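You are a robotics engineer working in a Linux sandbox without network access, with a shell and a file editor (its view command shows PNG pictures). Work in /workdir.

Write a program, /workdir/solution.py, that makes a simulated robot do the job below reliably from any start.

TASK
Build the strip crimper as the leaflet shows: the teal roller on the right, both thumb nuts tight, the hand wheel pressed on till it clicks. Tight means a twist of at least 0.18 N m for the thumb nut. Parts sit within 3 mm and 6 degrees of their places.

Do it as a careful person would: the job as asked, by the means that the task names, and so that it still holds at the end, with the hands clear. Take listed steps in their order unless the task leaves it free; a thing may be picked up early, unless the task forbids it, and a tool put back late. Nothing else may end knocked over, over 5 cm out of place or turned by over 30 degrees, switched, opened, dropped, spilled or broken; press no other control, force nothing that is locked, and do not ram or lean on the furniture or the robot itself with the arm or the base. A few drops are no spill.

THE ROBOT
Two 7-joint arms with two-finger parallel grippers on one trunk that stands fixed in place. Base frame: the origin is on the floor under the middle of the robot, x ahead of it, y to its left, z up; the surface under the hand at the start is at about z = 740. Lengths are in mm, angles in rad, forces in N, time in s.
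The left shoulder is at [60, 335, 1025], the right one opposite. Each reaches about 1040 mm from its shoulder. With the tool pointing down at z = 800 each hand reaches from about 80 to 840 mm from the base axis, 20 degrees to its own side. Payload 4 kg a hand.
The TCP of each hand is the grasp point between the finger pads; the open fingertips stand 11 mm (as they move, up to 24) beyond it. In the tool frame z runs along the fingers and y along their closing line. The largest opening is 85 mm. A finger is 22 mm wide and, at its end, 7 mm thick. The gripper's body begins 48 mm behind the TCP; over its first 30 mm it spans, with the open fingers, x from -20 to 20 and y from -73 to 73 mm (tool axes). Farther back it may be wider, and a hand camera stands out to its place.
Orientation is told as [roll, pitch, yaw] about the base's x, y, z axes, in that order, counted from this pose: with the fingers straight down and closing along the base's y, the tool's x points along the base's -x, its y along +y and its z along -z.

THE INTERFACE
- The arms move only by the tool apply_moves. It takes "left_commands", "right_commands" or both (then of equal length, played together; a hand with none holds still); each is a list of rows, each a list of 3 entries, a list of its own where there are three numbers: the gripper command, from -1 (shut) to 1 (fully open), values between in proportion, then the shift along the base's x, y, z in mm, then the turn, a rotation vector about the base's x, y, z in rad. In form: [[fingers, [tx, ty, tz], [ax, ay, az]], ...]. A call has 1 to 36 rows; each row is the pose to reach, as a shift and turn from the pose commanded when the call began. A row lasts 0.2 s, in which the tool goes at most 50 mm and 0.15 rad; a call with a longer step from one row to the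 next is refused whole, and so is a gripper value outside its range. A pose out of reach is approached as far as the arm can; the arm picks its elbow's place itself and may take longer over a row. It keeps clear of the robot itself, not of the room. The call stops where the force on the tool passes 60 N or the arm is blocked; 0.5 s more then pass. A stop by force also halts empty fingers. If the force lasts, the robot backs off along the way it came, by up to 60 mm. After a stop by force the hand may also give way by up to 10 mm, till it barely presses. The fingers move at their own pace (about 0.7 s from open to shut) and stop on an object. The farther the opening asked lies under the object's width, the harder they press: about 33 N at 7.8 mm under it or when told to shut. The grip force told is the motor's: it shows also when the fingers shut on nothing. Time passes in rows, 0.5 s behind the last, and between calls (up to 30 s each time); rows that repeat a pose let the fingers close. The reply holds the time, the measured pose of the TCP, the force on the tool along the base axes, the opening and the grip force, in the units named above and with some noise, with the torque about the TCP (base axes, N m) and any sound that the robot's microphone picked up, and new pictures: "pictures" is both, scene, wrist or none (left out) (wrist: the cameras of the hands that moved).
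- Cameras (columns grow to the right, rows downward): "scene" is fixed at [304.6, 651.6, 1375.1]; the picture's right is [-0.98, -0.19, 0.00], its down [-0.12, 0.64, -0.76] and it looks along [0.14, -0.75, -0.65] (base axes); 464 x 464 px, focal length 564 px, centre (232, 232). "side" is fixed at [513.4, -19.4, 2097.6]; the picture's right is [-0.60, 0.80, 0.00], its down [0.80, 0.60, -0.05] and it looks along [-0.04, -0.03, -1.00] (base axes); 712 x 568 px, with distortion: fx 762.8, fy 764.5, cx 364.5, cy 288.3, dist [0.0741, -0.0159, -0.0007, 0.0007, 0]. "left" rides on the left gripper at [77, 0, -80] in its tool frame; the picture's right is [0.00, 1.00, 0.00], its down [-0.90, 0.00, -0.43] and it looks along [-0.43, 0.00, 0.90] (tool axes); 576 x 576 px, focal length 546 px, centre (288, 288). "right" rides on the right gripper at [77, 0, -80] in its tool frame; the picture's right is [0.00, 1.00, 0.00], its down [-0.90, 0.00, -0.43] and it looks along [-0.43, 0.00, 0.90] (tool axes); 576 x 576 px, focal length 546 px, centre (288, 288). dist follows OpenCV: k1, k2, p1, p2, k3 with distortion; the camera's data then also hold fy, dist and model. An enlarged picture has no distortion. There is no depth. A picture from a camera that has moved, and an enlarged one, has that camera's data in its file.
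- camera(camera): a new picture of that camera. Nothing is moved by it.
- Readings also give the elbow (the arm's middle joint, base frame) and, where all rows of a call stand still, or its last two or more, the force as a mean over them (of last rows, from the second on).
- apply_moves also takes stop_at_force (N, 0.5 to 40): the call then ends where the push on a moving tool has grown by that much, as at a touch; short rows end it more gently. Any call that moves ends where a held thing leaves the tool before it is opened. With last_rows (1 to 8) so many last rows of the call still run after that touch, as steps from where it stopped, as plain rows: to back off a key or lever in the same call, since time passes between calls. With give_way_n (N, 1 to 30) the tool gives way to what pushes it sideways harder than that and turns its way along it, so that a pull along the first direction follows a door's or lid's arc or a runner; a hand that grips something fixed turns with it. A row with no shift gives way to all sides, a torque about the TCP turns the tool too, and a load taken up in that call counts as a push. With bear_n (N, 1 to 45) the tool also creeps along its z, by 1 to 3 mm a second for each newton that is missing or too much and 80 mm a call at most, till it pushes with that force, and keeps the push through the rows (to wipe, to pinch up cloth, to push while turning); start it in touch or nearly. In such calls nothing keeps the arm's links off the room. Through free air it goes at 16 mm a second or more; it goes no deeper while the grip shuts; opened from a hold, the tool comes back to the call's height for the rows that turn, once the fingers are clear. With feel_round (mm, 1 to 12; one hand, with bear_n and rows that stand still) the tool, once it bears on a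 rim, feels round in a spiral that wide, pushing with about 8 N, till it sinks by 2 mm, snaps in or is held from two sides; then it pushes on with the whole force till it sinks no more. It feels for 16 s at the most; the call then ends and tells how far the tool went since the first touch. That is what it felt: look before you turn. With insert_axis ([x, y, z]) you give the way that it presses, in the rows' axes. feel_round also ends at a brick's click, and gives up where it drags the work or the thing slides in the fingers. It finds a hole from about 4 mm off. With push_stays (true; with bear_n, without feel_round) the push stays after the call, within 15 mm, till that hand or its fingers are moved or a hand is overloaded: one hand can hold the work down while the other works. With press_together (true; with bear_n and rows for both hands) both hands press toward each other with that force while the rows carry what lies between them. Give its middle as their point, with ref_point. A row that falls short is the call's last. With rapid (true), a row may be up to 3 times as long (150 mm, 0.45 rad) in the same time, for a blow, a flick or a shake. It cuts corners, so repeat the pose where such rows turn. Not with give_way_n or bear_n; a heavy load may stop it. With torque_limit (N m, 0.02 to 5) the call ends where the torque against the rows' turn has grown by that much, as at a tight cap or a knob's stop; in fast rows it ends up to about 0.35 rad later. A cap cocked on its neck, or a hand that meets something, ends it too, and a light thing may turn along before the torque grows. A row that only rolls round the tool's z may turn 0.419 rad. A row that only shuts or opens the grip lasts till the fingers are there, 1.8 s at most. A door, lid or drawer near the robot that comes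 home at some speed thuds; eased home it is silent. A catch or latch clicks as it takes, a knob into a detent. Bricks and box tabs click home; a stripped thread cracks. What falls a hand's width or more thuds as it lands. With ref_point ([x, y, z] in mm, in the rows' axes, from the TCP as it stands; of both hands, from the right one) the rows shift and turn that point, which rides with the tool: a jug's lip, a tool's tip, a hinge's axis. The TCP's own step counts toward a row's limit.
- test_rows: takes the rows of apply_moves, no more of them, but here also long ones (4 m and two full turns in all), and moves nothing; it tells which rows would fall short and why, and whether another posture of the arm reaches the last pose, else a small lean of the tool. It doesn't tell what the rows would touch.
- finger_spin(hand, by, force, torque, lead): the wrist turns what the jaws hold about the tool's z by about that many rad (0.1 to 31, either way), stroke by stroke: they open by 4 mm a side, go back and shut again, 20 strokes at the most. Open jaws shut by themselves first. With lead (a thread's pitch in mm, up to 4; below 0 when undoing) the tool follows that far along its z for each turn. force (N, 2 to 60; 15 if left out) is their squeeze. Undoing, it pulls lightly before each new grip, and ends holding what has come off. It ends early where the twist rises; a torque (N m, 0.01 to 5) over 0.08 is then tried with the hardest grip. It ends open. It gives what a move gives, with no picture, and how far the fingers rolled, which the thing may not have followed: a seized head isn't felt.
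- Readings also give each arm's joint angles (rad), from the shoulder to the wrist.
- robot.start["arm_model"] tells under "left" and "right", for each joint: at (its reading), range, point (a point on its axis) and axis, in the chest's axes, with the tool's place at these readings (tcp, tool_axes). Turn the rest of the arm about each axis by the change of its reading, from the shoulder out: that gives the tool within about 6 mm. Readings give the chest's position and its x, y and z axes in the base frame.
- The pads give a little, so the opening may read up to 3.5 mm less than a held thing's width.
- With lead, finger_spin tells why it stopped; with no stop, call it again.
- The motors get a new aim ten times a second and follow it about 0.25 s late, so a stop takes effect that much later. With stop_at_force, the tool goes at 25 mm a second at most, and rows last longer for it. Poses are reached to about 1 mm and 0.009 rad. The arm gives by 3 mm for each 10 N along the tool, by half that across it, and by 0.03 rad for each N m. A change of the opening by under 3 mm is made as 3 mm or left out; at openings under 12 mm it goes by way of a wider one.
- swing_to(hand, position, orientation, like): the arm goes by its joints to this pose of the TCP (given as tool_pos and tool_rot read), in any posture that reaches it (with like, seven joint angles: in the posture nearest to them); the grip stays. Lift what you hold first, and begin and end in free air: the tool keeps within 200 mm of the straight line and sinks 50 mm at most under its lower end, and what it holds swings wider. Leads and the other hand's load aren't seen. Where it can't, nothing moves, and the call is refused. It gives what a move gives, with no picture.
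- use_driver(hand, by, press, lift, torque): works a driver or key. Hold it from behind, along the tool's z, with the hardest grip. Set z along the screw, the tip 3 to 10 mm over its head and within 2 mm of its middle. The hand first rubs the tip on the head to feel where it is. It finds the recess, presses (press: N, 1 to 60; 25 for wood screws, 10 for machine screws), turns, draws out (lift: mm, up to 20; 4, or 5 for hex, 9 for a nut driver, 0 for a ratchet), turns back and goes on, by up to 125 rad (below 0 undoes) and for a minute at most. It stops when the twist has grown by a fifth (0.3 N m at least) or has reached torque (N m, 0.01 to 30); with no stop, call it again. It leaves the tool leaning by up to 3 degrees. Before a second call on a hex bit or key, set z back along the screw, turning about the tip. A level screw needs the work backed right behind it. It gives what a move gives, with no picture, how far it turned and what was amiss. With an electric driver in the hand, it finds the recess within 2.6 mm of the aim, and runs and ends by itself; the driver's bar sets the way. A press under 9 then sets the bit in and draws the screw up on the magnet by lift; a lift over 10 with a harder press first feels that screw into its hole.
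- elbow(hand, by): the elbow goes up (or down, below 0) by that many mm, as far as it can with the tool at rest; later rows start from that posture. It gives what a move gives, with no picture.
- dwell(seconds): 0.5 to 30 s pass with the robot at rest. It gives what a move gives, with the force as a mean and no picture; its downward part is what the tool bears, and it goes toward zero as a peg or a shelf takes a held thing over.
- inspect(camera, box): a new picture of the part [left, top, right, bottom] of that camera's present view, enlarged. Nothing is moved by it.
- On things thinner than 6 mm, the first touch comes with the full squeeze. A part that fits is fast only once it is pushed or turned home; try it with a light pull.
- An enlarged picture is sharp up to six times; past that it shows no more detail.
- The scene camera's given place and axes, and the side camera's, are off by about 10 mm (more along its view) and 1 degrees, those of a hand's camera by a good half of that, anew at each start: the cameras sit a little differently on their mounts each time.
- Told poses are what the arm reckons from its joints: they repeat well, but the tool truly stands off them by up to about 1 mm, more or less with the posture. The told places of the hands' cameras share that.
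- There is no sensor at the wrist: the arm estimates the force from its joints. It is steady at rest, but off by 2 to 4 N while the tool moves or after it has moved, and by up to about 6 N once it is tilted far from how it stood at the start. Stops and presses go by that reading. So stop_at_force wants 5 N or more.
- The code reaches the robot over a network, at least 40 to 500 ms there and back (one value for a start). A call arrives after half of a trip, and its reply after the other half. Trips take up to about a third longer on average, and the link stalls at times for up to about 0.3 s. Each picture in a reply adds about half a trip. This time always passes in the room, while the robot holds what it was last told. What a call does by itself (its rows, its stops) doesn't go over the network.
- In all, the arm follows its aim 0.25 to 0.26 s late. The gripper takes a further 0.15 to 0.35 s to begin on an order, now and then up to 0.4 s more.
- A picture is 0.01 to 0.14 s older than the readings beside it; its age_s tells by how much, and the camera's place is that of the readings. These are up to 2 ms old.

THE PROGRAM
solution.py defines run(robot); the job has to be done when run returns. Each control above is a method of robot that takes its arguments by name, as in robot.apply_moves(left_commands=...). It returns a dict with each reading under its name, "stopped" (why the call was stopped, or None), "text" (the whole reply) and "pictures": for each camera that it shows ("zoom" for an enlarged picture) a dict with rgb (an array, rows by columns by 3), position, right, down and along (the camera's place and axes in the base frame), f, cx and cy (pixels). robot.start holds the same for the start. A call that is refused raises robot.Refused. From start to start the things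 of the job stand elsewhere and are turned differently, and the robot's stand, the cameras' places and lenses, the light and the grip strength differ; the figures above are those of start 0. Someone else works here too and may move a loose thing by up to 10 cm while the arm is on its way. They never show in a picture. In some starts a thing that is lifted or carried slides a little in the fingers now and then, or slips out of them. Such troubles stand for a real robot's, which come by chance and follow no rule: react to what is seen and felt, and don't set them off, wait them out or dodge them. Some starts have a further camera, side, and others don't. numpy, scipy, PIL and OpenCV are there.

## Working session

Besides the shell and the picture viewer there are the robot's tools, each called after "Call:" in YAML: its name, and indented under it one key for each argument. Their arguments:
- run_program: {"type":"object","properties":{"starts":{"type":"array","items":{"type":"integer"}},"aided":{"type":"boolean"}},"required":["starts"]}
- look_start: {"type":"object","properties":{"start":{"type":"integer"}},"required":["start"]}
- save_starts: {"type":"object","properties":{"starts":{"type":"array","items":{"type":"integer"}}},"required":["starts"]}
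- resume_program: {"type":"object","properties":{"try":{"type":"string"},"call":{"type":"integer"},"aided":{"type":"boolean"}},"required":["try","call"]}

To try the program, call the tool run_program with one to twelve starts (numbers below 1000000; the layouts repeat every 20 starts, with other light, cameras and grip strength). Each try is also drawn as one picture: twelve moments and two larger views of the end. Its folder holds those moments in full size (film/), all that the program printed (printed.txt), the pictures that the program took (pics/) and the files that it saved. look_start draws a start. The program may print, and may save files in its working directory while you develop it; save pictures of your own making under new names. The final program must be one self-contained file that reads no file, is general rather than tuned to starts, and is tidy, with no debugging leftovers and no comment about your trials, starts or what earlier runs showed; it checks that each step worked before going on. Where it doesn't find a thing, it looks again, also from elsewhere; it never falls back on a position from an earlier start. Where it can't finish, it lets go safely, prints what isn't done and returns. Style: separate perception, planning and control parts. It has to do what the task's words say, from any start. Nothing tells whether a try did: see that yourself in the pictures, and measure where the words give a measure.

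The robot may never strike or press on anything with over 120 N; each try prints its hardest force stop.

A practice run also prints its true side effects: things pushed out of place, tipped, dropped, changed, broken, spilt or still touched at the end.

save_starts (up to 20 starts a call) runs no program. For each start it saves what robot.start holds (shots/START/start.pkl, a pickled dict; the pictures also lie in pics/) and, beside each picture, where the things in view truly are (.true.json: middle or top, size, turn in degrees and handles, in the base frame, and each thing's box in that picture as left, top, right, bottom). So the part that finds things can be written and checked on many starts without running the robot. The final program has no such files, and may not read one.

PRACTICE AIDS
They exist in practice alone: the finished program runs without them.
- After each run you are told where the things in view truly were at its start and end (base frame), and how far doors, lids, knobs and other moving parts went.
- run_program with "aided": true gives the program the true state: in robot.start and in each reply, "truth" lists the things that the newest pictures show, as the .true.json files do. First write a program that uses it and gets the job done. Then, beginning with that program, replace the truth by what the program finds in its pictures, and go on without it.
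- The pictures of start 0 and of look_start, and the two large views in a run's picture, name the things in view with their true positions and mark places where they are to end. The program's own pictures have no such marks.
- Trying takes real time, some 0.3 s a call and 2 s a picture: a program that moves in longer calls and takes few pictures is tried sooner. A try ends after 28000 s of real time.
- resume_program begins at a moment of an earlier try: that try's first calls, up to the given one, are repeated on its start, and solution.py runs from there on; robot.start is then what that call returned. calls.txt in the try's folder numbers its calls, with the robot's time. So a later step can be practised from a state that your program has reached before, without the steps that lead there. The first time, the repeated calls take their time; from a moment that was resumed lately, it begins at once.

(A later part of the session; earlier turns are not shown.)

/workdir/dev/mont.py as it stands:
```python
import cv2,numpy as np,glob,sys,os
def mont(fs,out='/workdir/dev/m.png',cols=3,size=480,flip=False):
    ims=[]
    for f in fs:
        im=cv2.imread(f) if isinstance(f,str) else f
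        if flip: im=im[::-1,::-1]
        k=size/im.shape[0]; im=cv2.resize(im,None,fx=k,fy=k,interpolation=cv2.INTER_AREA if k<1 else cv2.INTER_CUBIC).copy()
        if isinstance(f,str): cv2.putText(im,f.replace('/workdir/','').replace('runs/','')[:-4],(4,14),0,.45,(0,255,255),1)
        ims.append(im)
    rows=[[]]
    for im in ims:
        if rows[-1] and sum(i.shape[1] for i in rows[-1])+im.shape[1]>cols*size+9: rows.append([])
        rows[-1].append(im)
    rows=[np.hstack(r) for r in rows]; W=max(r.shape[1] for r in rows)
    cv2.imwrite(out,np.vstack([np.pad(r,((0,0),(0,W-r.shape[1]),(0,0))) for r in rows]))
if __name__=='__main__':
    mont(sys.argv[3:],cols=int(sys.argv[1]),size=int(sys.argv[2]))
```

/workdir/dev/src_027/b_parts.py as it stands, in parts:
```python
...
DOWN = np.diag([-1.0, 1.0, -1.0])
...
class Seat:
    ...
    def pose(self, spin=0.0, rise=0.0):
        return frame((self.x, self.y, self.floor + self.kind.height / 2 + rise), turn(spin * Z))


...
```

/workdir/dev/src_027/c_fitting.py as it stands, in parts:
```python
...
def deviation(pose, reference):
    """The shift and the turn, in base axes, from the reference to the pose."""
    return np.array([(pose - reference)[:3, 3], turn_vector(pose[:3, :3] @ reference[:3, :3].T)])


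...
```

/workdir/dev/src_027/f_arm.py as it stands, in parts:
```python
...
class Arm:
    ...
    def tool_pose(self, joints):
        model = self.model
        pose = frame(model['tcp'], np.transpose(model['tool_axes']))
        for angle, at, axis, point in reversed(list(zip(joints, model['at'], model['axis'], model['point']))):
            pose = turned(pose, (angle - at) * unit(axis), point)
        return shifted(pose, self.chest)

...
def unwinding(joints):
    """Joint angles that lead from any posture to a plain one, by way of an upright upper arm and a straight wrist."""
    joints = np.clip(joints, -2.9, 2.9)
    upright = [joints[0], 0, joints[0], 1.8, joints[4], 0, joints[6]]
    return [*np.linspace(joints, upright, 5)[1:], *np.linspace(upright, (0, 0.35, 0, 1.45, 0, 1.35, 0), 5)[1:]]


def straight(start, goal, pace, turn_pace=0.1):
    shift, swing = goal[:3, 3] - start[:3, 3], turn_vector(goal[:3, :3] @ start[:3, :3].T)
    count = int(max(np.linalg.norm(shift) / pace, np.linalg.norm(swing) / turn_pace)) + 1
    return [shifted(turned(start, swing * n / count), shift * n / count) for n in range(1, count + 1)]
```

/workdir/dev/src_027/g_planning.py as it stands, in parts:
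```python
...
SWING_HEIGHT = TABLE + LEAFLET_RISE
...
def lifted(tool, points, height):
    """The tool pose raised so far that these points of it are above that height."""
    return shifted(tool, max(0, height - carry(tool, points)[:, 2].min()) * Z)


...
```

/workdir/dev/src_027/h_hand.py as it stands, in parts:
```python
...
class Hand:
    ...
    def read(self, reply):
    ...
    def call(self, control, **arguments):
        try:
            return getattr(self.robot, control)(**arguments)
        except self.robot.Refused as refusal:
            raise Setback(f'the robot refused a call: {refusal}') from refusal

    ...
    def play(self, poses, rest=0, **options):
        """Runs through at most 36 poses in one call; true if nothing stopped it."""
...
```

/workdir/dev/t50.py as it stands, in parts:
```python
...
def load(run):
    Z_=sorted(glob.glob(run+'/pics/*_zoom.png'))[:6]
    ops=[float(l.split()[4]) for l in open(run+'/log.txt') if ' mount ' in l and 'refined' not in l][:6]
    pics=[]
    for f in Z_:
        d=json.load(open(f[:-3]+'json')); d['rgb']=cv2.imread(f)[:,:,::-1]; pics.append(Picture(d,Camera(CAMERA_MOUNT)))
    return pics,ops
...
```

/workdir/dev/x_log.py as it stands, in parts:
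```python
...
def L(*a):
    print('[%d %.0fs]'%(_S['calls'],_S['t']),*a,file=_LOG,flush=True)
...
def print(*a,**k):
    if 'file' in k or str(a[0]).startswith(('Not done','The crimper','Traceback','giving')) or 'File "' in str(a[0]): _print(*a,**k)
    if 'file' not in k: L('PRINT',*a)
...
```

```bash
cd /workdir; ls runs/033_start5000 | head -20; ls runs/033_start5000 | grep state; sed -n '440,470p' runs/033_start5000/calls.txt | cut -c1-260; cat dev/x_log.py
```

```text
calls.txt
d004_part_teal-roller.jpg
d004_part_teal-roller.pkl
d005_part_plate.jpg
d005_part_plate.pkl
d006_part_guide.jpg
d006_part_guide.pkl
d007_part_guide.jpg
d007_part_guide.pkl
d008_part_wheel.jpg
d008_part_wheel.pkl
d009_part_yellow-roller.jpg
d009_part_yellow-roller.pkl
d010_part_nut.jpg
d010_part_nut.pkl
d011_part_nut.jpg
d011_part_nut.pkl
d012_part_washer.jpg
d012_part_washer.pkl
d013_part_washer.jpg
state_204.pkl
state_228.pkl
state_251.pkl
state_274.pkl
state_301.pkl
state_328.pkl
state_357.pkl
state_388.pkl
state_43.pkl
state_455.pkl
state_506.pkl
state_549.pkl
state_565.pkl
state_577.pkl
state_594.pkl
state_649.pkl
state_684.pkl
state_695.pkl
state_710.pkl
440 783.6 s apply_moves
441 784.6 s apply_moves
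442 786.2 s apply_moves
443 789.4 s apply_moves
444 789.5 s inspect
445 791.2 s apply_moves
446 792.6 s apply_moves
447 794.0 s apply_moves
448 795.4 s apply_moves
449 796.8 s apply_moves
450 798.3 s apply_moves
451 799.7 s apply_moves
452 801.1 s apply_moves
453 802.5 s apply_moves
454 803.3 s apply_moves
455 804.7 s apply_moves
456 807.3 s apply_moves
457 808.6 s swing_to
458 809.9 s swing_to
459 811.2 s swing_to
460 813.0 s swing_to
461 816.0 s apply_moves
462 817.6 s apply_moves
463 819.0 s apply_moves
464 820.4 s apply_moves
465 821.7 s elbow
466 823.1 s apply_moves
467 824.8 s elbow
468 826.0 s apply_moves
469 827.1 s elbow
470 827.2 s camera
import pickle as _pk, time as _time, traceback as _tb, os as _os
np.set_printoptions(precision=2,suppress=True,linewidth=220)
_LOG=open('log.txt','w'); _S=dict(calls=0,n=0,t=0,truth=[],job=None)
def L(*a):
    print('[%d %.0fs]'%(_S['calls'],_S['t']),*a,file=_LOG,flush=True)
class Spy:
    def __init__(s,robot): s.robot=robot; s.start=robot.start; s.Refused=robot.Refused
    def __getattr__(s,n):
        def f(**k):
            r=getattr(s.robot,n)(**k); _S['calls']+=1; _S['t']=r.get('t',_S['t']); _S['truth']=r.get('truth') or _S['truth']
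            extra=[l for l in r['text'].split('\n') if not l.startswith(('t:','left_','right_','chest','left joints','right joints','picture','stopped','stops so','truth'))and l.strip() and '.png' not in l]
            opts={a:b for a,b in k.items() if not a.endswith('commands')}
            if n not in('camera','inspect') and (r.get('stopped') or extra or n=='finger_spin' or 'bear_n' in k):
                h=k.get('hand') or ('left' if 'left_commands' in k else 'right')
                L('   ',n,opts,'|',(r.get('stopped')or'')[:(70 if 'as much as was asked' in (r.get('stopped')or'') else 400)],'|',extra,'F',r.get(h+'_wrist_force'),'T',r.get(h+'_torque'),'P',r.get(h+'_tool_pos'),'w',r.get(h+'_opening'))
            return r
        return f
def _draw(pic,shape,pose,screens=()):
    im=pic.rgb[:,:,::-1].copy()
    idx=shape.visible_edges(pose,pic.eye,[*pic.screens,*screens])
    for u in pic.project(carry(pose,shape.points[idx])):
        if abs(u).max()<1e4: cv2.circle(im,tuple(int(round(v*16)) for v in u),14,(255,0,255),-1,cv2.LINE_AA,4)
    return im
def _save(tag,pics,shape,pose,screens,data):
    _S['n']+=1; name='d%03d_%s'%(_S['n'],tag.replace(' ','-'))
    cv2.imwrite(name+'.jpg',np.hstack([_draw(p,shape,pose,screens) for p in pics]),[cv2.IMWRITE_JPEG_QUALITY,88])
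    _pk.dump(dict(pics=[dict(jpg=cv2.imencode('.jpg',p.rgb,[cv2.IMWRITE_JPEG_QUALITY,96])[1],tool=p.tool,f=p.focal,c=p.centre+.5,mount=p.camera.mount,screens=[s.astype(np.float32) for s in p.screens],tint=p.camera.tint) for p in pics],pose=pose,screens=[s.astype(np.float32) for s in screens],**data),open(name+'.pkl','wb'))
    return name[:4]
def _wrap(name,after):
    f=globals()[name]
    def g(*a,**k):
        t=_time.process_time(); r=f(*a,**k); after(r,_time.process_time()-t,*a,**k); return r
    globals()[name]=g
def _tilt(p): return round(np.degrees(angle_between(p[:3,2],Z)),1)
_NAMES={'axle pin':'pin','thick washer':'washer','short fluted roller':"yellow roller",'necked fluted roller':"teal roller",'slotted strip guide':'guide','spacer':'spacer','top plate':'plate','thumb nut':'nut','hand wheel':'wheel','crimper base':'base'}
def _err(name,pose):
    T=[t for t in _S['truth'] if _NAMES.get(t['name'])==name]
    if not T: return ''
    t=min(T,key=lambda t:np.linalg.norm(pose[:3,3]-t['centre']))
    return 'ERR %s truetilt %s'%((pose[:3,3]-t['centre']).round(1),t.get('tilt'))
_D=[1,1,1,57,57,57]
def _dev(a,b): return (deviation(a,b).ravel()*_D).round(1)
_wrap('measure_part',lambda r,t,pics,kind,spot,screens,rel:L(_save('part_'+kind.name,pics,kind.shape,r[1],screens,dict(kind=kind.name,start=spot)),'part',kind.name,'%.2f'%r[0],r[1][:3,3].round(1),'tilt',_tilt(r[1]),_err(kind.name,r[1])))
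_wrap('confirm_part',lambda r,t,pics,kind,pose,screens,rel:L(_save('confirm_'+kind.name,pics,kind.shape,r[1],screens,dict(kind=kind.name,start=pose)),'confirm',kind.name,'%.2f'%r[0],_dev(r[1],pose),_err(kind.name,r[1])))
_wrap('measure_held',lambda r,t,pic,kind,exp:L(_save('held_'+kind.name,[pic],kind.shape,pic.tool@r[1],(),dict(kind=kind.name,start=exp)),'held',kind.name,'%.2f'%r[0],r[1][:3,3].round(1),'d',_dev(r[1],exp),_err(kind.name,pic.tool@r[1]),'SLID' if (np.linalg.norm(deviation(r[1],exp),axis=1)>(1.5,.03)).any() else ''))
_wrap('measure_base',lambda r,t,pics,pose,screens,**k:L(_save('base',pics,SHAPES['base'],r[1],screens,dict(start=pose)),'base','%.2f'%r[0],r[1][:3,3].round(1),'d',_dev(r[1],pose)))
_wrap('measure_built',lambda r,t,pics,kind,home,screens,rises:L(_save('built_'+kind.name,pics,kind.shape,r[1],screens,dict(kind=kind.name,start=home)),'built',kind.name,'%.2f'%r[0],'d',_dev(r[1],home),_err(kind.name,r[1])))
_wrap('measure_mount',lambda r,t,p,o:L('mount %.2f'%r[1],o,_dev(r[0],CAMERA_MOUNT)))
_wrap('sightings',lambda r,t,p,k,kn,rel:L('sightings',k.name,[(round(float(m),2),*s[:2].round().astype(int).tolist()) for m,s in sorted(r,key=lambda e:-e[0])[:6]]))
_wrap('refine_mount',lambda r,t,p,*a:L('refined',r,'mount',_dev(p[0].camera.mount,CAMERA_MOUNT),'told',_dev(p[0].camera.told_mount,CAMERA_MOUNT)))
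_wrap('settle_flat',lambda r,t,p,*a:len(p)==1 and L('  flat %.2f'%r[0],r[1][:2,3].round(2)))
def _method(cls,name,before=None,after=None):
    f=getattr(cls,name)
    def g(*a,**k):
        if before: before(*a,**k)
        r=f(*a,**k)
        if after: after(r,*a,**k)
        return r
    setattr(cls,name,g)
def _world(w): return dict(fixtures=dict(w.fixtures),loose=[(p.name,p.pose) for p in w.loose],built={k:(p.name,p.pose) for k,p in w.built.items()},bare=w.bare_table)
def _state(job,seat):
    import resource; L('=====',seat.label,'rss',resource.getrusage(resource.RUSAGE_SELF).ru_maxrss//1024); _S['job']=job; rig=job.rig
    _pk.dump(dict(**_world(job.world),start={k:v for k,v in rig.hands[0].robot.start.items() if k in('arm_model','pictures')},to_do=len(job.to_do),stale=job.stale,surveys=job.scout.surveys,
      working=rig.working.side,hands=[dict(cam=dict(h.camera.__dict__),offsets=h.offsets,fingers=h.fingers,aim=h.aim,width=h.width,held=h.held and (h.held.name,h.held.pose),reply={k:v for k,v in h.reply.items() if k not in('pictures','truth')}) for h in rig.hands]),open('state_%d.pkl'%_S['calls'],'wb'))
def _survey(sc,pics):
    _S['n']+=1; L('SURVEY s%03d'%_S['n'])
    _pk.dump(dict(**_world(sc.world),screens=[],pics=[dict(jpg=cv2.imencode('.jpg',p.rgb,[cv2.IMWRITE_JPEG_QUALITY,97])[1],tool=p.tool,f=p.focal,c=p.centre+.5,mount=p.camera.mount,screens=[s.astype(np.float32) for s in p.screens],tint=p.camera.tint) for p in pics]),open('s%03d.pkl'%_S['n'],'wb'))
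_method(Scout,'map_table',_survey,lambda r,sc,p:L('fixtures',[(n,v[:2,3].round().tolist(),round(np.degrees(heading(v[:,0])))) for n,v in sc.world.fixtures.items()]))
_method(Job,'do_step',_state)
_method(Handler,'pick',lambda j,h,p,g:L('pick',h.side,p.name,p.place.round(),'cost %.1f open %.0f'%(g.cost,g.opening),'yaw,tilt',(lambda y,t:(round(y,2),t.round(2)))(*yaw_and_tilt((p.pose@g.pose)[:3,:3]))))
_method(Handler,'set_down',lambda j,h:L('SET_DOWN'))
_method(Handler,'target_for',after=lambda r,j,h,t:L('target',None if r is None else (r[:3,3].round(),_tilt(r))))
_method(Hand,'take',after=lambda r,h,p,w:L('take',r,h.opening,w))
def _mount(j,h,seat,spin): _S['m']=(j,seat,spin)
_method(Job,'mount',_mount)
def _where(h):
    if _S.get('m') and h.held and h.held.kind is _S['m'][1].kind:
        j,seat,spin=_S['m']; d=_dev(h.pose@h.held.pose,j.world.home(seat,spin))
        return d if np.hypot(*d[:2])<10 else None
_method(Hand,'feel',after=lambda r,h,*a,**k:_where(h) is not None and L('feel',r,'off home',_where(h)))
_print=print
def print(*a,**k):
    if 'file' in k or str(a[0]).startswith(('Not done','The crimper','Traceback','giving')) or 'File "' in str(a[0]): _print(*a,**k)
    if 'file' not in k: L('PRINT',*a)
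_run=run
def run(robot):
    try:
        if not globals().get('RESUME'): return _run(Spy(robot))
        st=_pk.load(open(RESUME,'rb')); spy=Spy(robot); _S['calls']=int(RESUME.split('_')[-1][:-4])
        spy.start={**st['hands'][0]['reply'],**st['hands'][1]['reply'],**st['start']}
        job=Job(spy); w=job.world; w.fixtures=st['fixtures']; w.loose=[Thing(*p) for p in st['loose']]; w.built={k:Thing(*p) for k,p in st['built'].items()}; w.bare_table=st['bare']
        job.to_do=list(STEPS[-st.get('to_do',14-len(w.built)):]); job.stale=st.get('stale',False); job.scout.surveys=st.get('surveys',1); job.scout.unaligned=[]; _S['job']=job
        for h,d in zip(job.rig.hands,st['hands']):
            h.__dict__.update(d); h.camera.__dict__.update(d['cam'] if 'cam' in d else dict(told_mount=CAMERA_MOUNT,mount=CAMERA_MOUNT@d['mount_error'],tint=d['tint'])); h.held=d['held'] and Thing(*d['held']); h.read(d['reply'])
            if h.side==st['working']: job.rig.working=h
        resumed(job)
    except Exception:
        print(_tb.format_exc()[-900:])
def resumed(job):
    try: job.build()
    except Setback as s: print(s.args[0])
    job.finish(); print('Not done %d'%len(job.to_do))
```

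```bash
cd /workdir/dev; cat lib.py | head -60; cat > t53.py <<'E'
import pickle,numpy as np,sys
np.set_printoptions(precision=2,suppress=True,linewidth=200)
for c in (357,388,455,506,549,565,577,594,649,684,695,710):
    st=pickle.load(open(f'../runs/033_start5000/state_{c}.pkl','rb'))
    r=st['hands'][0]['reply']; r2=st['hands'][1]['reply']
    print(c,np.array(r['left_joint angles']),r['left_tool_pos'],r['left_tool_rot'],r['left_elbow'],'R',r['right_tool_pos'])
print(st['start']['arm_model']['left'])
E
python t53.py; sed -n '503,600p' ../runs/033_start5000/calls.txt | awk '{print $1,$4}' | tr '\n' ';'
```

```text
import os; os.environ['OMP_NUM_THREADS']=os.environ['OPENBLAS_NUM_THREADS']='1'
import glob,pickle,sys,os,json
_g=globals()
for _f in sorted(glob.glob('/workdir/src/*.py')):
    exec(compile(open(_f).read(),_f,'exec'),_g)
sys.path.insert(0,'/workdir/dev')
from mont import mont
np.set_printoptions(precision=3,suppress=True,linewidth=200)
def draw(pic,items,k=1,screens=()):
    im=cv2.resize(pic.rgb[:,:,::-1].copy(),None,fx=k,fy=k,interpolation=cv2.INTER_CUBIC)
    for shape,pose in items:
        idx=shape.visible_edges(pose,pic.eye,[*pic.screens,*screens])
        for u in (pic.project(carry(pose,shape.points[idx]))+.5)*k-.5:
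            if abs(u).max()<1e4: cv2.circle(im,tuple(int(round(v*16)) for v in u),12,(255,0,255),-1,cv2.LINE_AA,4)
    return im
def unlog(l):
    if 'tool' not in l: l=dict(l,tool=l['told']@inverse(CAMERA_MOUNT),mount=CAMERA_MOUNT@l['fix'])
    c=Camera(l['mount']); c.tint=l.get('tint'); t=l['tool']@l['mount']
    p=Picture(dict(rgb=cv2.imdecode(l['jpg'],1),position=t[:3,3],right=t[:3,0],down=t[:3,1],along=t[:3,2],f=l['f'],cx=l['c'][0],cy=l['c'][1]),c)
    p.screens=[s.astype(float) for s in l['screens']]; return p
NAMES={'axle pin':'pin','thick washer':'washer','short fluted roller':"yellow roller",'necked fluted roller':"teal roller",'slotted strip guide':'guide','spacer':'spacer','top plate':'plate','thumb nut':'nut','hand wheel':'wheel','crimper base':'base'}
def dbg(f):
    d=pickle.load(open(f,'rb'))
    d['pics']=[unlog(l) for l in d['pics']]; d['screens']=[s.astype(float) for s in d['screens']]; d['file']=f
    return d
def world(st):
    w=World(); w.fixtures=st['fixtures']; w.loose=[Thing(*p) for p in st['loose']]; w.built={k:Thing(*p) for k,p in st['built'].items()}; w.bare_table=st['bare']; return w
def state(f):
    st=pickle.load(open(f,'rb')); w=World(); w.fixtures=st['fixtures']; w.loose=[Thing(*p) for p in st['loose']]; w.built={k:Thing(*p) for k,p in st['built'].items()}; w.bare_table=st['bare']
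    arms=[Arm(st['start']['arm_model'][s],np.array([0,0,1025])) for s in('left','right')] if 'start' in st else None
    return st,w,arms
357 [ 0.8   0.8   0.34  1.26 -0.3   1.27 -0.22] [484.0, -3.2, 875.7] [0.002, -0.143, 2.932] [274.1, 116.1, 1316.9] R [469.7, -408.3, 1039.6]
388 [-0.2   0.76  0.56  1.64 -0.89  1.39 -0.54] [507.0, 412.0, 874.0] [0.005, -0.612, -1.476] [344.1, 395.0, 1328.1] R [469.7, -408.3, 1039.6]
455 [ 1.74  0.68  0.98  2.4  -3.08  0.28 -0.66] [414.2, 29.2, 873.2] [0.197, -0.762, -0.534] [23.0, 65.1, 1350.1] R [469.5, -408.5, 1040.0]
506 [ 3.03  0.06  2.93  1.64 -3.06 -0.9  -0.39] [539.3, 275.9, 1198.9] [-0.185, -0.648, 0.319] [34.8, 309.0, 1444.8] R [469.5, -408.4, 1040.0]
549 [ 2.63 -0.07  2.62  1.52 -3.05 -0.87 -3.06] [603.7, 327.4, 1206.6] [-0.139, 0.688, 2.979] [89.9, 327.0, 1444.9] R [469.5, -408.4, 1040.0]
565 [ 3.06 -0.67  1.59  1.35 -2.23 -1.66 -2.18] [455.7, 32.7, 1111.3] [-0.189, -0.143, 0.882] [317.1, 337.9, 1358.1] R [469.5, -408.4, 1040.0]
577 [ 1.76  0.12  1.54  1.55 -3.04 -0.77 -3.08] [597.5, 198.4, 1239.9] [-0.382, 0.77, 2.615] [61.0, 271.0, 1441.9] R [469.5, -408.4, 1040.0]
594 [ 3.06 -0.68  1.65  1.26 -2.35 -1.73 -1.88] [450.4, 45.8, 1113.3] [-0.068, -0.081, 0.665] [320.0, 338.9, 1356.0] R [469.5, -408.4, 1040.0]
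649 [ 3.02  0.06  2.92  1.63 -3.07 -0.91 -0.38] [540.3, 275.8, 1198.7] [-0.18, -0.64, 0.311] [37.9, 309.0, 1445.0] R [469.5, -408.5, 1040.0]
684 [ 3.03 -0.01  3.03  1.64 -3.06 -0.58 -0.28] [623.5, 320.0, 1236.6] [-0.225, -0.902, 0.338] [63.9, 312.0, 1446.1] R [469.5, -408.4, 1040.0]
695 [ 3.06 -0.62  1.66  1.35 -2.26 -1.62 -1.28] [463.6, 35.5, 1117.4] [-0.011, -0.269, 0.017] [299.2, 338.0, 1370.9] R [469.5, -408.5, 1040.0]
710 [ 3.06 -0.75  1.69  1.2  -2.59 -1.85 -1.22] [396.4, 57.9, 1100.9] [0.004, 0.222, 0.021] [341.0, 340.1, 1338.1] R [469.5, -408.5, 1040.0]
{'at': [-0.31189, 0.58783, -1.00007, 1.4577, 0.49567, 1.36712, 2.43142], 'range': [[-3.05433, 3.05433], [-2.19911, 2.19911], [-3.05433, 3.05433], [0.03491, 2.53073], [-3.05433, 3.05433], [-2.04204, 2.04204], [-3.05433, 3.05433]], 'point': [[60.0, 330.0, -128.4], [58.4, 335.1, 0.0], [167.4, 377.0, 175.1], [275.3, 408.1, 353.1], [426.6, 270.2, 313.7], [505.0, 202.3, 292.1], [504.6, 202.2, 124.6]], 'axis': [[0.0, 0.0, -1.0], [-0.3069, 0.9517, 0.0], [0.5277, 0.1702, 0.8322], [0.5008, 0.729, -0.4666], [0.7413, -0.6395, -0.2036], [0.653, 0.7573, -0.0011], [-0.0017, 0.0001, -1.0]], 'slides': [False, False, False, False, False, False, False], 'tcp': [504.3, 202.2, -17.4], 'tool_axes': [[-1.0, 0.0015, 0.0017], [0.0015, 1.0, 0.0001], [-0.0017, 0.0001, -1.0]]}
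503 apply_moves;504 apply_moves;505 apply_moves;506 apply_moves;507 apply_moves;508 swing_to;509 swing_to;510 swing_to;511 swing_to;512 apply_moves;513 apply_moves;514 apply_moves;515 apply_moves;516 apply_moves;517 elbow;518 apply_moves;519 camera;520 apply_moves;521 swing_to;522 swing_to;523 swing_to;524 swing_to;525 apply_moves;526 apply_moves;527 apply_moves;528 elbow;529 apply_moves;530 elbow;531 apply_moves;532 elbow;533 camera;534 apply_moves;535 swing_to;536 swing_to;537 swing_to;538 swing_to;539 apply_moves;540 apply_moves;541 apply_moves;542 apply_moves;543 apply_moves;544 apply_moves;545 apply_moves;546 apply_moves;547 apply_moves;548 apply_moves;549 apply_moves;550 apply_moves;551 swing_to;552 swing_to;553 swing_to;554 swing_to;555 apply_moves;556 apply_moves;557 apply_moves;558 apply_moves;559 apply_moves;560 apply_moves;561 elbow;562 apply_moves;563 elbow;564 apply_moves;565 apply_moves;566 apply_moves;567 swing_to;568 swing_to;569 swing_to;570 swing_to;571 apply_moves;572 apply_moves;573 apply_moves;574 apply_moves;575 apply_moves;576 apply_moves;577 apply_moves;578 apply_moves;579 swing_to;580 swing_to;581 swing_to;582 swing_to;583 apply_moves;584 apply_moves;585 apply_moves;586 apply_moves;587 apply_moves;588 elbow;589 apply_moves;590 elbow;591 apply_moves;592 elbow;593 apply_moves;594 apply_moves;595 apply_moves;596 swing_to;597 swing_to;598 swing_to;599 swing_to;600 apply_moves;
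```

```bash
cd /workdir; cat dev/build.py; ls dev/x_*; cat > dev/x_tangle.py <<'E'
RESUME='/workdir/runs/033_start5000/state_455.pkl'
def resumed(job):
    h=job.rig.hands[0]
    h.play(straight(h.aim, lifted(h.aim, h.points, SWING_HEIGHT), 20), 1)
    L('start',np.array(h.joints),h.pose[:3,3])
    for joints in unwinding(h.joints):
        goal = h.arm.tool_pose(joints)
        L('try',joints,goal[:3,3].round(),goal[:3,2])
        try:
            h.read(h.call('swing_to', hand=h.side, position=goal[:3, 3].tolist(), like=joints.tolist(),
                                    orientation=Rotation.from_matrix(goal[:3, :3] @ DOWN).as_euler('xyz').tolist()))
            L('  got',np.array(h.joints),h.pose[:3,3].round(),h.reply['text'][-200:].replace('\n',' / ')[:0])
        except Setback as s: L('  refused',s)
E
python dev/build.py dev/x_log.py dev/x_tangle.py
```

```text
import glob,sys
parts=[open(f).read().strip('\n') for f in sorted(glob.glob('/workdir/src/*.py'))]
parts+=[open(f).read().strip('\n') for f in sys.argv[1:]]
open('/workdir/solution.py','w').write('\n\n\n'.join(parts)+'\n')
dev/x_data.py
dev/x_drop.py
dev/x_log.py
dev/x_probe.py
dev/x_r.py
dev/x_survey.py
dev/x_wheel.py
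```

Call:
resume_program:
  try: "033_start5000"
  call: 455

```text
start 5000: the program ran to its end; ended at 813 s after 9 calls; force stops 0; side effects: crimper guide1 is still touched; picture: runs/034_start5000/film.png
truly, at the start (base frame, mm): crimper base middle [446.0, 4.0, 775.0], turned -102.0 degrees; axle pin middle [515.0, 289.0, 772.0], turned -94.0 degrees; thick washer middle [508.0, 196.0, 758.0], turned -94.0 degrees; spacer middle [599.0, -300.0, 753.0], turned 151.0 degrees; slotted strip guide middle [375.0, 289.0, 767.0], turned -94.0 degrees; axle pin middle [512.0, 244.0, 772.0], turned -94.0 degrees; thick washer middle [506.0, 158.0, 758.0], turned -94.0 degrees; spacer middle [445.0, -265.0, 761.0], turned -90.0 degrees; slotted strip guide middle [580.0, 161.0, 746.0], turned -69.0 degrees; short fluted roller middle [565.0, 265.0, 756.0], turned -71.0 degrees; necked fluted roller middle [414.0, 154.0, 771.0], turned -12.0 degrees; top plate middle [515.0, -280.0, 762.0], turned -90.0 degrees; thumb nut middle [303.0, -181.0, 746.0], turned -80.0 degrees; thumb nut middle [297.0, -350.0, 746.0], turned 167.0 degrees; hand wheel middle [405.0, -338.0, 759.0], turned -90.0 degrees; board of rollers middle [441.0, 235.0, 751.0], turned -94.0 degrees
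truly, at the end (base frame, mm): crimper base middle [446.0, 4.0, 775.0], turned -102.0 degrees; axle pin middle [443.0, -13.0, 773.0], turned -150.0 degrees; thick washer middle [443.0, -13.0, 766.0], turned -69.0 degrees; spacer middle [599.0, -300.0, 753.0], turned 151.0 degrees; slotted strip guide middle [482.0, -3.0, 768.0], turned -102.0 degrees; axle pin middle [450.0, 21.0, 773.0], turned -119.0 degrees; thick washer middle [450.0, 21.0, 766.0], turned -62.0 degrees; spacer middle [445.0, -265.0, 761.0], turned -90.0 degrees; slotted strip guide middle [705.0, 309.0, 1292.0], turned -85.0 degrees; short fluted roller middle [450.0, 21.0, 779.0], turned -153.0 degrees; necked fluted roller middle [442.0, -13.0, 791.0], turned -11.0 degrees; top plate middle [515.0, -280.0, 762.0], turned -90.0 degrees; thumb nut middle [303.0, -181.0, 746.0], turned -80.0 degrees; thumb nut middle [297.0, -350.0, 746.0], turned 167.0 degrees; hand wheel middle [405.0, -338.0, 759.0], turned -90.0 degrees; doll leaflet middle [934.0, 200.0, 1373.0], turned -90.0 degrees
```

```bash
cd /workdir; cat runs/034_start5000/log.txt | cut -c1-400
```

```text
[456 807s] start [ 2.37  0.21  1.55  2.14 -2.54 -0.41 -0.93] [ 413.93   27.25 1047.13]
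[456 807s] try [ 2.37  0.16  1.75  2.06 -2.54 -0.3  -0.93] [ 494.   55. 1114.] [ 0.77 -0.21 -0.61]
[457 809s]   got [ 2.37  0.14  1.74  2.05 -2.49 -0.32 -0.97] [ 495.   54. 1114.] 
[457 809s] try [ 2.37  0.11  1.96  1.97 -2.54 -0.2  -0.93] [ 570.  113. 1182.] [ 0.85 -0.19 -0.49]
[458 810s]   got [ 2.38  0.09  1.96  1.97 -2.5  -0.21 -0.96] [ 571.  111. 1182.] 
[458 810s] try [ 2.37  0.05  2.16  1.89 -2.54 -0.1  -0.93] [ 633.  200. 1246.] [ 0.93 -0.12 -0.36]
[459 811s]   got [ 2.37  0.05  2.16  1.88 -2.58 -0.1  -0.89] [ 633.  199. 1247.] 
[459 811s] try [ 2.37  0.    2.37  1.8  -2.54  0.   -0.93] [ 676.  309. 1304.] [ 0.97 -0.   -0.23]
[460 813s]   got [ 2.18  0.01  2.18  1.8  -2.54  0.   -0.93] [ 676.  308. 1304.] 
[460 813s] try [ 1.78  0.09  1.78  1.71 -1.91  0.34 -0.69] [ 670.  187. 1393.] [ 0.95 -0.31 -0.04]
[460 813s]   refused the robot refused a call: it found no way there; nothing moved
[460 813s] try [ 1.18  0.17  1.18  1.62 -1.27  0.68 -0.46] [ 643.   89. 1285.] [ 0.75 -0.55 -0.37]
[460 813s]   refused the robot refused a call: it found no way there; nothing moved
[460 813s] try [ 0.59  0.26  0.59  1.54 -0.64  1.01 -0.23] [ 586.  148. 1114.] [ 0.39 -0.39 -0.83]
[460 813s]   refused the robot refused a call: it found no way there; nothing moved
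[460 813s] try [0.   0.35 0.   1.45 0.   1.35 0.  ] [ 508.  329. 1039.] [-0.01  0.   -1.  ]
[460 813s]   refused the robot refused a call: it found no way there; nothing moved
```

```bash
cd /workdir; grep -n "LEAFLET_R" src/b_parts.py; cat > dev/x_tangle.py <<'E'
RESUME='/workdir/runs/033_start5000/state_455.pkl'
def sw(h,joints,like=True):
    joints=np.array(joints,float); goal = h.arm.tool_pose(joints)
    L('try',joints,goal[:3,3].round(),goal[:3,2])
    try:
        h.read(h.call('swing_to', hand=h.side, position=goal[:3, 3].tolist(), **(dict(like=joints.tolist()) if like else {}),
                                orientation=Rotation.from_matrix(goal[:3, :3] @ DOWN).as_euler('xyz').tolist()))
        L('  got',np.array(h.joints),h.pose[:3,3].round()); return True
    except Setback as s: L('  refused',s)
def resumed(job):
    h=job.rig.hands[0]
    h.play(straight(h.aim, lifted(h.aim, h.points, SWING_HEIGHT), 20), 1)
    L('start',np.array(h.joints),h.pose[:3,3])
    j0=np.array(h.joints)
    for joints in unwinding(h.joints)[:4]: sw(h,joints)
    j=np.array(h.joints)
    sw(h,j+(0,0,0,.1,0,0,0))
    sw(h,j+(-.4,0,-.4,.1,0,0,0))
    sw(h,j+(-.8,0,-.8,.1,0.5,0,0))
    sw(h,j+(-.8,0,-.8,.1,0.5,0.2,0))
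    sw(h,j+(-.8,0.1,-.8,.1,0.5,0.2,0))
    sw(h,(0,0,0,1.9,-2,0,-.9))
    sw(h,(0,0,0,1.9,-1,0,-.9))
    sw(h,(0,0,0,1.9,0,0,-.9))
    sw(h,(0,0.2,0,1.7,0,0.7,-.4))
    sw(h,(0,0.35,0,1.45,0,1.35,0))
E
python dev/build.py dev/x_log.py dev/x_tangle.py
```

```text
15:LEAFLET_WIDTH, LEAFLET_RUN, LEAFLET_RISE = 420.0, 145.0, 263.0
112:    side = np.array([[0, 0], [LEAFLET_RUN, LEAFLET_RISE], [LEAFLET_RUN + 3, LEAFLET_RISE - 2], [3, 0]])
```

Call:
resume_program:
  try: "033_start5000"
  call: 455

```text
start 5000: the program ran to its end; ended at 829 s after 15 calls; force stops 0; side effects: crimper guide1 is still touched; picture: runs/035_start5000/film.png
truly, at the start (base frame, mm): crimper base middle [446.0, 4.0, 775.0], turned -102.0 degrees; axle pin middle [515.0, 289.0, 772.0], turned -94.0 degrees; thick washer middle [508.0, 196.0, 758.0], turned -94.0 degrees; spacer middle [599.0, -300.0, 753.0], turned 151.0 degrees; slotted strip guide middle [375.0, 289.0, 767.0], turned -94.0 degrees; axle pin middle [512.0, 244.0, 772.0], turned -94.0 degrees; thick washer middle [506.0, 158.0, 758.0], turned -94.0 degrees; spacer middle [445.0, -265.0, 761.0], turned -90.0 degrees; slotted strip guide middle [580.0, 161.0, 746.0], turned -69.0 degrees; short fluted roller middle [565.0, 265.0, 756.0], turned -71.0 degrees; necked fluted roller middle [414.0, 154.0, 771.0], turned -12.0 degrees; top plate middle [515.0, -280.0, 762.0], turned -90.0 degrees; thumb nut middle [303.0, -181.0, 746.0], turned -80.0 degrees; thumb nut middle [297.0, -350.0, 746.0], turned 167.0 degrees; hand wheel middle [405.0, -338.0, 759.0], turned -90.0 degrees; board of rollers middle [441.0, 235.0, 751.0], turned -94.0 degrees
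truly, at the end (base frame, mm): crimper base middle [446.0, 4.0, 775.0], turned -102.0 degrees; thick washer middle [443.0, -13.0, 766.0], turned -69.0 degrees; spacer middle [599.0, -300.0, 753.0], turned 151.0 degrees; slotted strip guide middle [482.0, -3.0, 768.0], turned -102.0 degrees; axle pin middle [450.0, 21.0, 773.0], turned -119.0 degrees; thick washer middle [450.0, 21.0, 766.0], turned -62.0 degrees; spacer middle [445.0, -265.0, 761.0], turned -90.0 degrees; slotted strip guide middle [677.0, 331.0, 1231.0], turned -94.0 degrees; short fluted roller middle [450.0, 21.0, 779.0], turned -153.0 degrees; necked fluted roller middle [442.0, -13.0, 791.0], turned -11.0 degrees; top plate middle [515.0, -280.0, 762.0], turned -90.0 degrees; thumb nut middle [303.0, -181.0, 746.0], turned -80.0 degrees; thumb nut middle [297.0, -350.0, 746.0], turned 167.0 degrees; hand wheel middle [405.0, -338.0, 759.0], turned -90.0 degrees; doll leaflet middle [934.0, 200.0, 1373.0], turned -90.0 degrees; board of frame parts middle [450.0, -280.0, 750.0], turned -90.0 degrees
```

```bash
cd /workdir; cat runs/035_start5000/log.txt | cut -c1-400
```

```text
[456 807s] start [ 2.38  0.21  1.55  2.14 -2.54 -0.41 -0.93] [ 413.83   28.15 1047.13]
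[456 807s] try [ 2.38  0.16  1.76  2.06 -2.54 -0.3  -0.93] [ 494.   55. 1113.] [ 0.77 -0.21 -0.61]
[457 809s]   got [ 2.36  0.14  1.73  2.05 -2.49 -0.32 -0.97] [ 495.   53. 1113.]
[457 809s] try [ 2.38  0.11  1.96  1.97 -2.54 -0.2  -0.93] [ 570.  113. 1181.] [ 0.85 -0.19 -0.49]
[458 810s]   got [ 2.41  0.1   2.    1.97 -2.52 -0.21 -0.94] [ 570.  112. 1182.]
[458 810s] try [ 2.38  0.05  2.17  1.89 -2.54 -0.1  -0.93] [ 633.  200. 1246.] [ 0.93 -0.12 -0.36]
[459 811s]   got [ 2.34  0.05  2.13  1.89 -2.54 -0.1  -0.93] [ 634.  198. 1246.]
[459 811s] try [ 2.38  0.    2.38  1.8  -2.54  0.   -0.93] [ 676.  309. 1304.] [ 0.97 -0.   -0.23]
[460 812s]   got [ 2.2   0.    2.2   1.8  -2.55 -0.   -0.92] [ 676.  307. 1304.]
[460 812s] try [ 2.2   0.    2.2   1.9  -2.55 -0.   -0.92] [ 659.  310. 1244.] [ 0.95  0.   -0.32]
[461 814s]   got [ 2.17  0.01  2.17  1.9  -2.53  0.   -0.94] [ 660.  309. 1244.]
[461 814s] try [ 1.8   0.    1.8   1.9  -2.55 -0.   -0.92] [ 661.  314. 1243.] [ 0.95  0.   -0.33]
[462 816s]   got [ 2.17 -0.01  2.18  1.9  -2.53  0.   -0.93] [ 662.  313. 1244.]
[462 816s] try [ 1.4   0.    1.4   1.9  -2.05 -0.   -0.92] [ 662.  319. 1243.] [ 0.95  0.   -0.33]
[463 818s]   got [ 2.04 -0.    2.06  1.9  -2.25  0.01 -0.71] [ 662.  318. 1244.]
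[463 818s] try [ 1.4   0.    1.4   1.9  -2.05  0.2  -0.92] [ 665.  264. 1271.] [ 0.96 -0.18 -0.23]
[464 821s]   got [ 1.96 -0.    1.98  1.9  -1.98  0.21 -0.98] [ 665.  263. 1271.]
[464 821s] try [ 1.4   0.1   1.4   1.9  -2.05  0.2  -0.92] [ 669.  240. 1254.] [ 0.95 -0.15 -0.27]
[465 824s]   got [ 1.4   0.1   1.4   1.9  -2.06  0.2  -0.92] [ 670.  239. 1254.]
[465 824s] try [ 0.   0.   0.   1.9 -2.   0.  -0.9] [ 651.  329. 1244.] [ 0.95 -0.   -0.32]
[466 829s]   got [ 0.52 -0.02  0.52  1.92 -1.92 -0.01 -0.98] [ 650.  328. 1244.]
[466 829s] try [ 0.   0.   0.   1.9 -1.   0.  -0.9] [ 650.  329. 1244.] [ 0.95  0.   -0.32]
[466 829s]   refused the robot refused a call: it found no way there; nothing moved
[466 829s] try [ 0.   0.   0.   1.9  0.   0.  -0.9] [ 650.  329. 1244.] [ 0.95  0.   -0.32]
[466 829s]   refused the robot refused a call: it found no way there; nothing moved
[466 829s] try [ 0.   0.2  0.   1.7  0.   0.7 -0.4] [ 601.  329. 1070.] [ 0.52  0.   -0.86]
[466 829s]   refused the robot refused a call: it found no way there; nothing moved
[466 829s] try [0.   0.35 0.   1.45 0.   1.35 0.  ] [ 508.  329. 1039.] [-0.01  0.   -1.  ]
[466 829s]   refused the robot refused a call: it found no way there; nothing moved
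```

```bash
cd /workdir; cat > dev/x_tangle.py <<'E'
RESUME='/workdir/runs/033_start5000/state_455.pkl'
def sw(h,joints,like=True):
    joints=np.array(joints,float); goal = h.arm.tool_pose(joints)
    L('try',joints,goal[:3,3].round(),goal[:3,2],'turn %.2f'%np.linalg.norm(deviation(goal,h.pose)[1]))
    try:
        h.read(h.call('swing_to', hand=h.side, position=goal[:3, 3].tolist(), **(dict(like=joints.tolist()) if like else {}),
                                orientation=Rotation.from_matrix(goal[:3, :3] @ DOWN).as_euler('xyz').tolist()))
        L('  got',np.array(h.joints),h.pose[:3,3].round()); return True
    except Setback as s: L('  refused',s)
def resumed(job):
    h=job.rig.hands[0]
    h.play(straight(h.aim, lifted(h.aim, h.points, SWING_HEIGHT), 20), 1)
    L('start',np.array(h.joints),h.pose[:3,3])
    j0=np.array(h.joints)
    way=unwinding(h.joints)
    for joints in way[:4]: sw(h,joints)
    for joints in np.linspace(way[3],way[-1],13)[1:]: sw(h,joints)
E
python dev/build.py dev/x_log.py dev/x_tangle.py
```

```text
(no output)
```

Call:
resume_program:
  try: "033_start5000"
  call: 455

```text
start 5000: the program ran to its end; ended at 829 s after 17 calls; force stops 0; side effects: crimper guide1 is still touched; picture: runs/036_start5000/film.png
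truly, at the start (base frame, mm): crimper base middle [446.0, 4.0, 775.0], turned -102.0 degrees; axle pin middle [515.0, 289.0, 772.0], turned -94.0 degrees; thick washer middle [508.0, 196.0, 758.0], turned -94.0 degrees; spacer middle [599.0, -300.0, 753.0], turned 151.0 degrees; slotted strip guide middle [375.0, 289.0, 767.0], turned -94.0 degrees; axle pin middle [512.0, 244.0, 772.0], turned -94.0 degrees; thick washer middle [506.0, 158.0, 758.0], turned -94.0 degrees; spacer middle [445.0, -265.0, 761.0], turned -90.0 degrees; slotted strip guide middle [580.0, 161.0, 746.0], turned -69.0 degrees; short fluted roller middle [565.0, 265.0, 756.0], turned -71.0 degrees; necked fluted roller middle [414.0, 154.0, 771.0], turned -12.0 degrees; top plate middle [515.0, -280.0, 762.0], turned -90.0 degrees; thumb nut middle [303.0, -181.0, 746.0], turned -80.0 degrees; thumb nut middle [297.0, -350.0, 746.0], turned 167.0 degrees; hand wheel middle [405.0, -338.0, 759.0], turned -90.0 degrees; board of rollers middle [441.0, 235.0, 751.0], turned -94.0 degrees
truly, at the end (base frame, mm): crimper base middle [446.0, 4.0, 775.0], turned -102.0 degrees; thick washer middle [443.0, -13.0, 766.0], turned -69.0 degrees; spacer middle [599.0, -300.0, 753.0], turned 151.0 degrees; slotted strip guide middle [482.0, -3.0, 768.0], turned -102.0 degrees; axle pin middle [450.0, 21.0, 773.0], turned -119.0 degrees; thick washer middle [450.0, 21.0, 766.0], turned -62.0 degrees; spacer middle [445.0, -265.0, 761.0], turned -90.0 degrees; slotted strip guide middle [512.0, 328.0, 1009.0], turned 90.0 degrees; short fluted roller middle [450.0, 21.0, 779.0], turned -153.0 degrees; necked fluted roller middle [442.0, -13.0, 791.0], turned -11.0 degrees; top plate middle [515.0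, -280.0, 762.0], turned -90.0 degrees; thumb nut middle [303.0, -181.0, 746.0], turned -80.0 degrees; thumb nut middle [297.0, -350.0, 746.0], turned 167.0 degrees; hand wheel middle [405.0, -338.0, 759.0], turned -90.0 degrees; board of rollers middle [441.0, 235.0, 751.0], turned -94.0 degrees; board of frame parts middle [450.0, -280.0, 750.0], turned -90.0 degrees
```

```bash
cd /workdir; cat runs/036_start5000/log.txt | cut -c1-400
```

```text
[456 807s] start [ 2.37  0.21  1.55  2.14 -2.54 -0.41 -0.93] [ 413.93   27.25 1047.13]
[456 807s] try [ 2.37  0.16  1.75  2.06 -2.54 -0.3  -0.93] [ 494.   55. 1114.] [ 0.77 -0.21 -0.61] turn 0.24
[457 809s]   got [ 2.37  0.14  1.74  2.05 -2.49 -0.32 -0.97] [ 495.   54. 1114.]
[457 809s] try [ 2.37  0.11  1.96  1.97 -2.54 -0.2  -0.93] [ 570.  113. 1182.] [ 0.85 -0.19 -0.49] turn 0.23
[458 810s]   got [ 2.4   0.09  1.98  1.97 -2.52 -0.21 -0.95] [ 570.  111. 1182.]
[458 810s] try [ 2.37  0.05  2.16  1.89 -2.54 -0.1  -0.93] [ 633.  200. 1246.] [ 0.93 -0.12 -0.36] turn 0.22
[459 811s]   got [ 2.35  0.05  2.14  1.88 -2.56 -0.11 -0.91] [ 634.  198. 1246.]
[459 811s] try [ 2.37  0.    2.37  1.8  -2.54  0.   -0.93] [ 676.  309. 1304.] [ 0.97 -0.   -0.23] turn 0.21
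[460 812s]   got [ 2.14  0.01  2.14  1.8  -2.51  0.   -0.96] [ 677.  308. 1304.]
[460 812s] try [ 2.17  0.03  2.17  1.77 -2.33  0.11 -0.85] [ 679.  278. 1354.] [ 0.99 -0.08 -0.11] turn 0.35
[461 814s]   got [ 2.12  0.03  2.13  1.77 -2.31  0.12 -0.87] [ 680.  277. 1354.]
[461 814s] try [ 1.97  0.06  1.97  1.74 -2.12  0.23 -0.77] [ 676.  235. 1386.] [ 0.98 -0.19 -0.04] turn 0.35
[462 815s]   got [ 1.93  0.06  1.93  1.74 -2.14  0.22 -0.76] [ 677.  233. 1386.]
[462 815s] try [ 1.78  0.09  1.78  1.71 -1.91  0.34 -0.69] [ 670.  187. 1393.] [ 0.95 -0.31 -0.04] turn 0.34
[463 816s]   got [ 1.79  0.07  1.77  1.72 -1.94  0.32 -0.65] [ 671.  186. 1393.]
[463 816s] try [ 1.58  0.12  1.58  1.68 -1.69  0.45 -0.62] [ 663.  141. 1377.] [ 0.9  -0.42 -0.1 ] turn 0.34
[464 818s]   got [ 1.55  0.09  1.52  1.68 -1.67  0.41 -0.61] [ 663.  139. 1377.]
[464 818s] try [ 1.38  0.15  1.38  1.65 -1.48  0.56 -0.54] [ 654.  107. 1338.] [ 0.83 -0.51 -0.22] turn 0.33
[465 819s]   got [ 1.39  0.14  1.38  1.66 -1.49  0.56 -0.54] [ 654.  105. 1338.]
[465 819s] try [ 1.18  0.17  1.18  1.62 -1.27  0.68 -0.46] [ 643.   89. 1285.] [ 0.75 -0.55 -0.37] turn 0.32
[466 821s]   got [ 1.17  0.17  1.16  1.62 -1.25  0.66 -0.48] [ 644.   87. 1285.]
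[466 821s] try [ 0.99  0.2   0.99  1.6  -1.06  0.79 -0.39] [ 628.   90. 1225.] [ 0.65 -0.54 -0.54] turn 0.31
[467 822s]   got [ 0.95  0.2   0.93  1.59 -1.03  0.77 -0.41] [ 628.   88. 1224.]
[467 822s] try [ 0.79  0.23  0.79  1.57 -0.85  0.9  -0.31] [ 609.  110. 1166.] [ 0.52 -0.49 -0.7 ] turn 0.29
[468 824s]   got [ 0.81  0.24  0.81  1.57 -0.85  0.9  -0.3 ] [ 610.  109. 1166.]
[468 824s] try [ 0.59  0.26  0.59  1.54 -0.64  1.01 -0.23] [ 586.  148. 1114.] [ 0.39 -0.39 -0.83] turn 0.28
[469 825s]   got [ 0.57  0.26  0.56  1.53 -0.63  1.01 -0.24] [ 586.  147. 1114.]
[469 825s] try [ 0.39  0.29  0.39  1.51 -0.42  1.12 -0.15] [ 561.  199. 1074.] [ 0.25 -0.27 -0.93] turn 0.26
[470 826s]   got [ 0.38  0.29  0.37  1.5  -0.41  1.13 -0.16] [ 562.  198. 1074.]
[470 826s] try [ 0.2   0.32  0.2   1.48 -0.21  1.24 -0.08] [ 534.  261. 1049.] [ 0.11 -0.14 -0.98] turn 0.24
[471 828s]   got [ 0.2   0.32  0.2   1.48 -0.21  1.23 -0.08] [ 534.  259. 1049.]
[471 828s] try [0.   0.35 0.   1.45 0.   1.35 0.  ] [ 508.  329. 1039.] [-0.01  0.   -1.  ] turn 0.22
[472 829s]   got [ 0.    0.35  0.    1.45  0.    1.35 -0.  ] [ 508.  327. 1039.]
```

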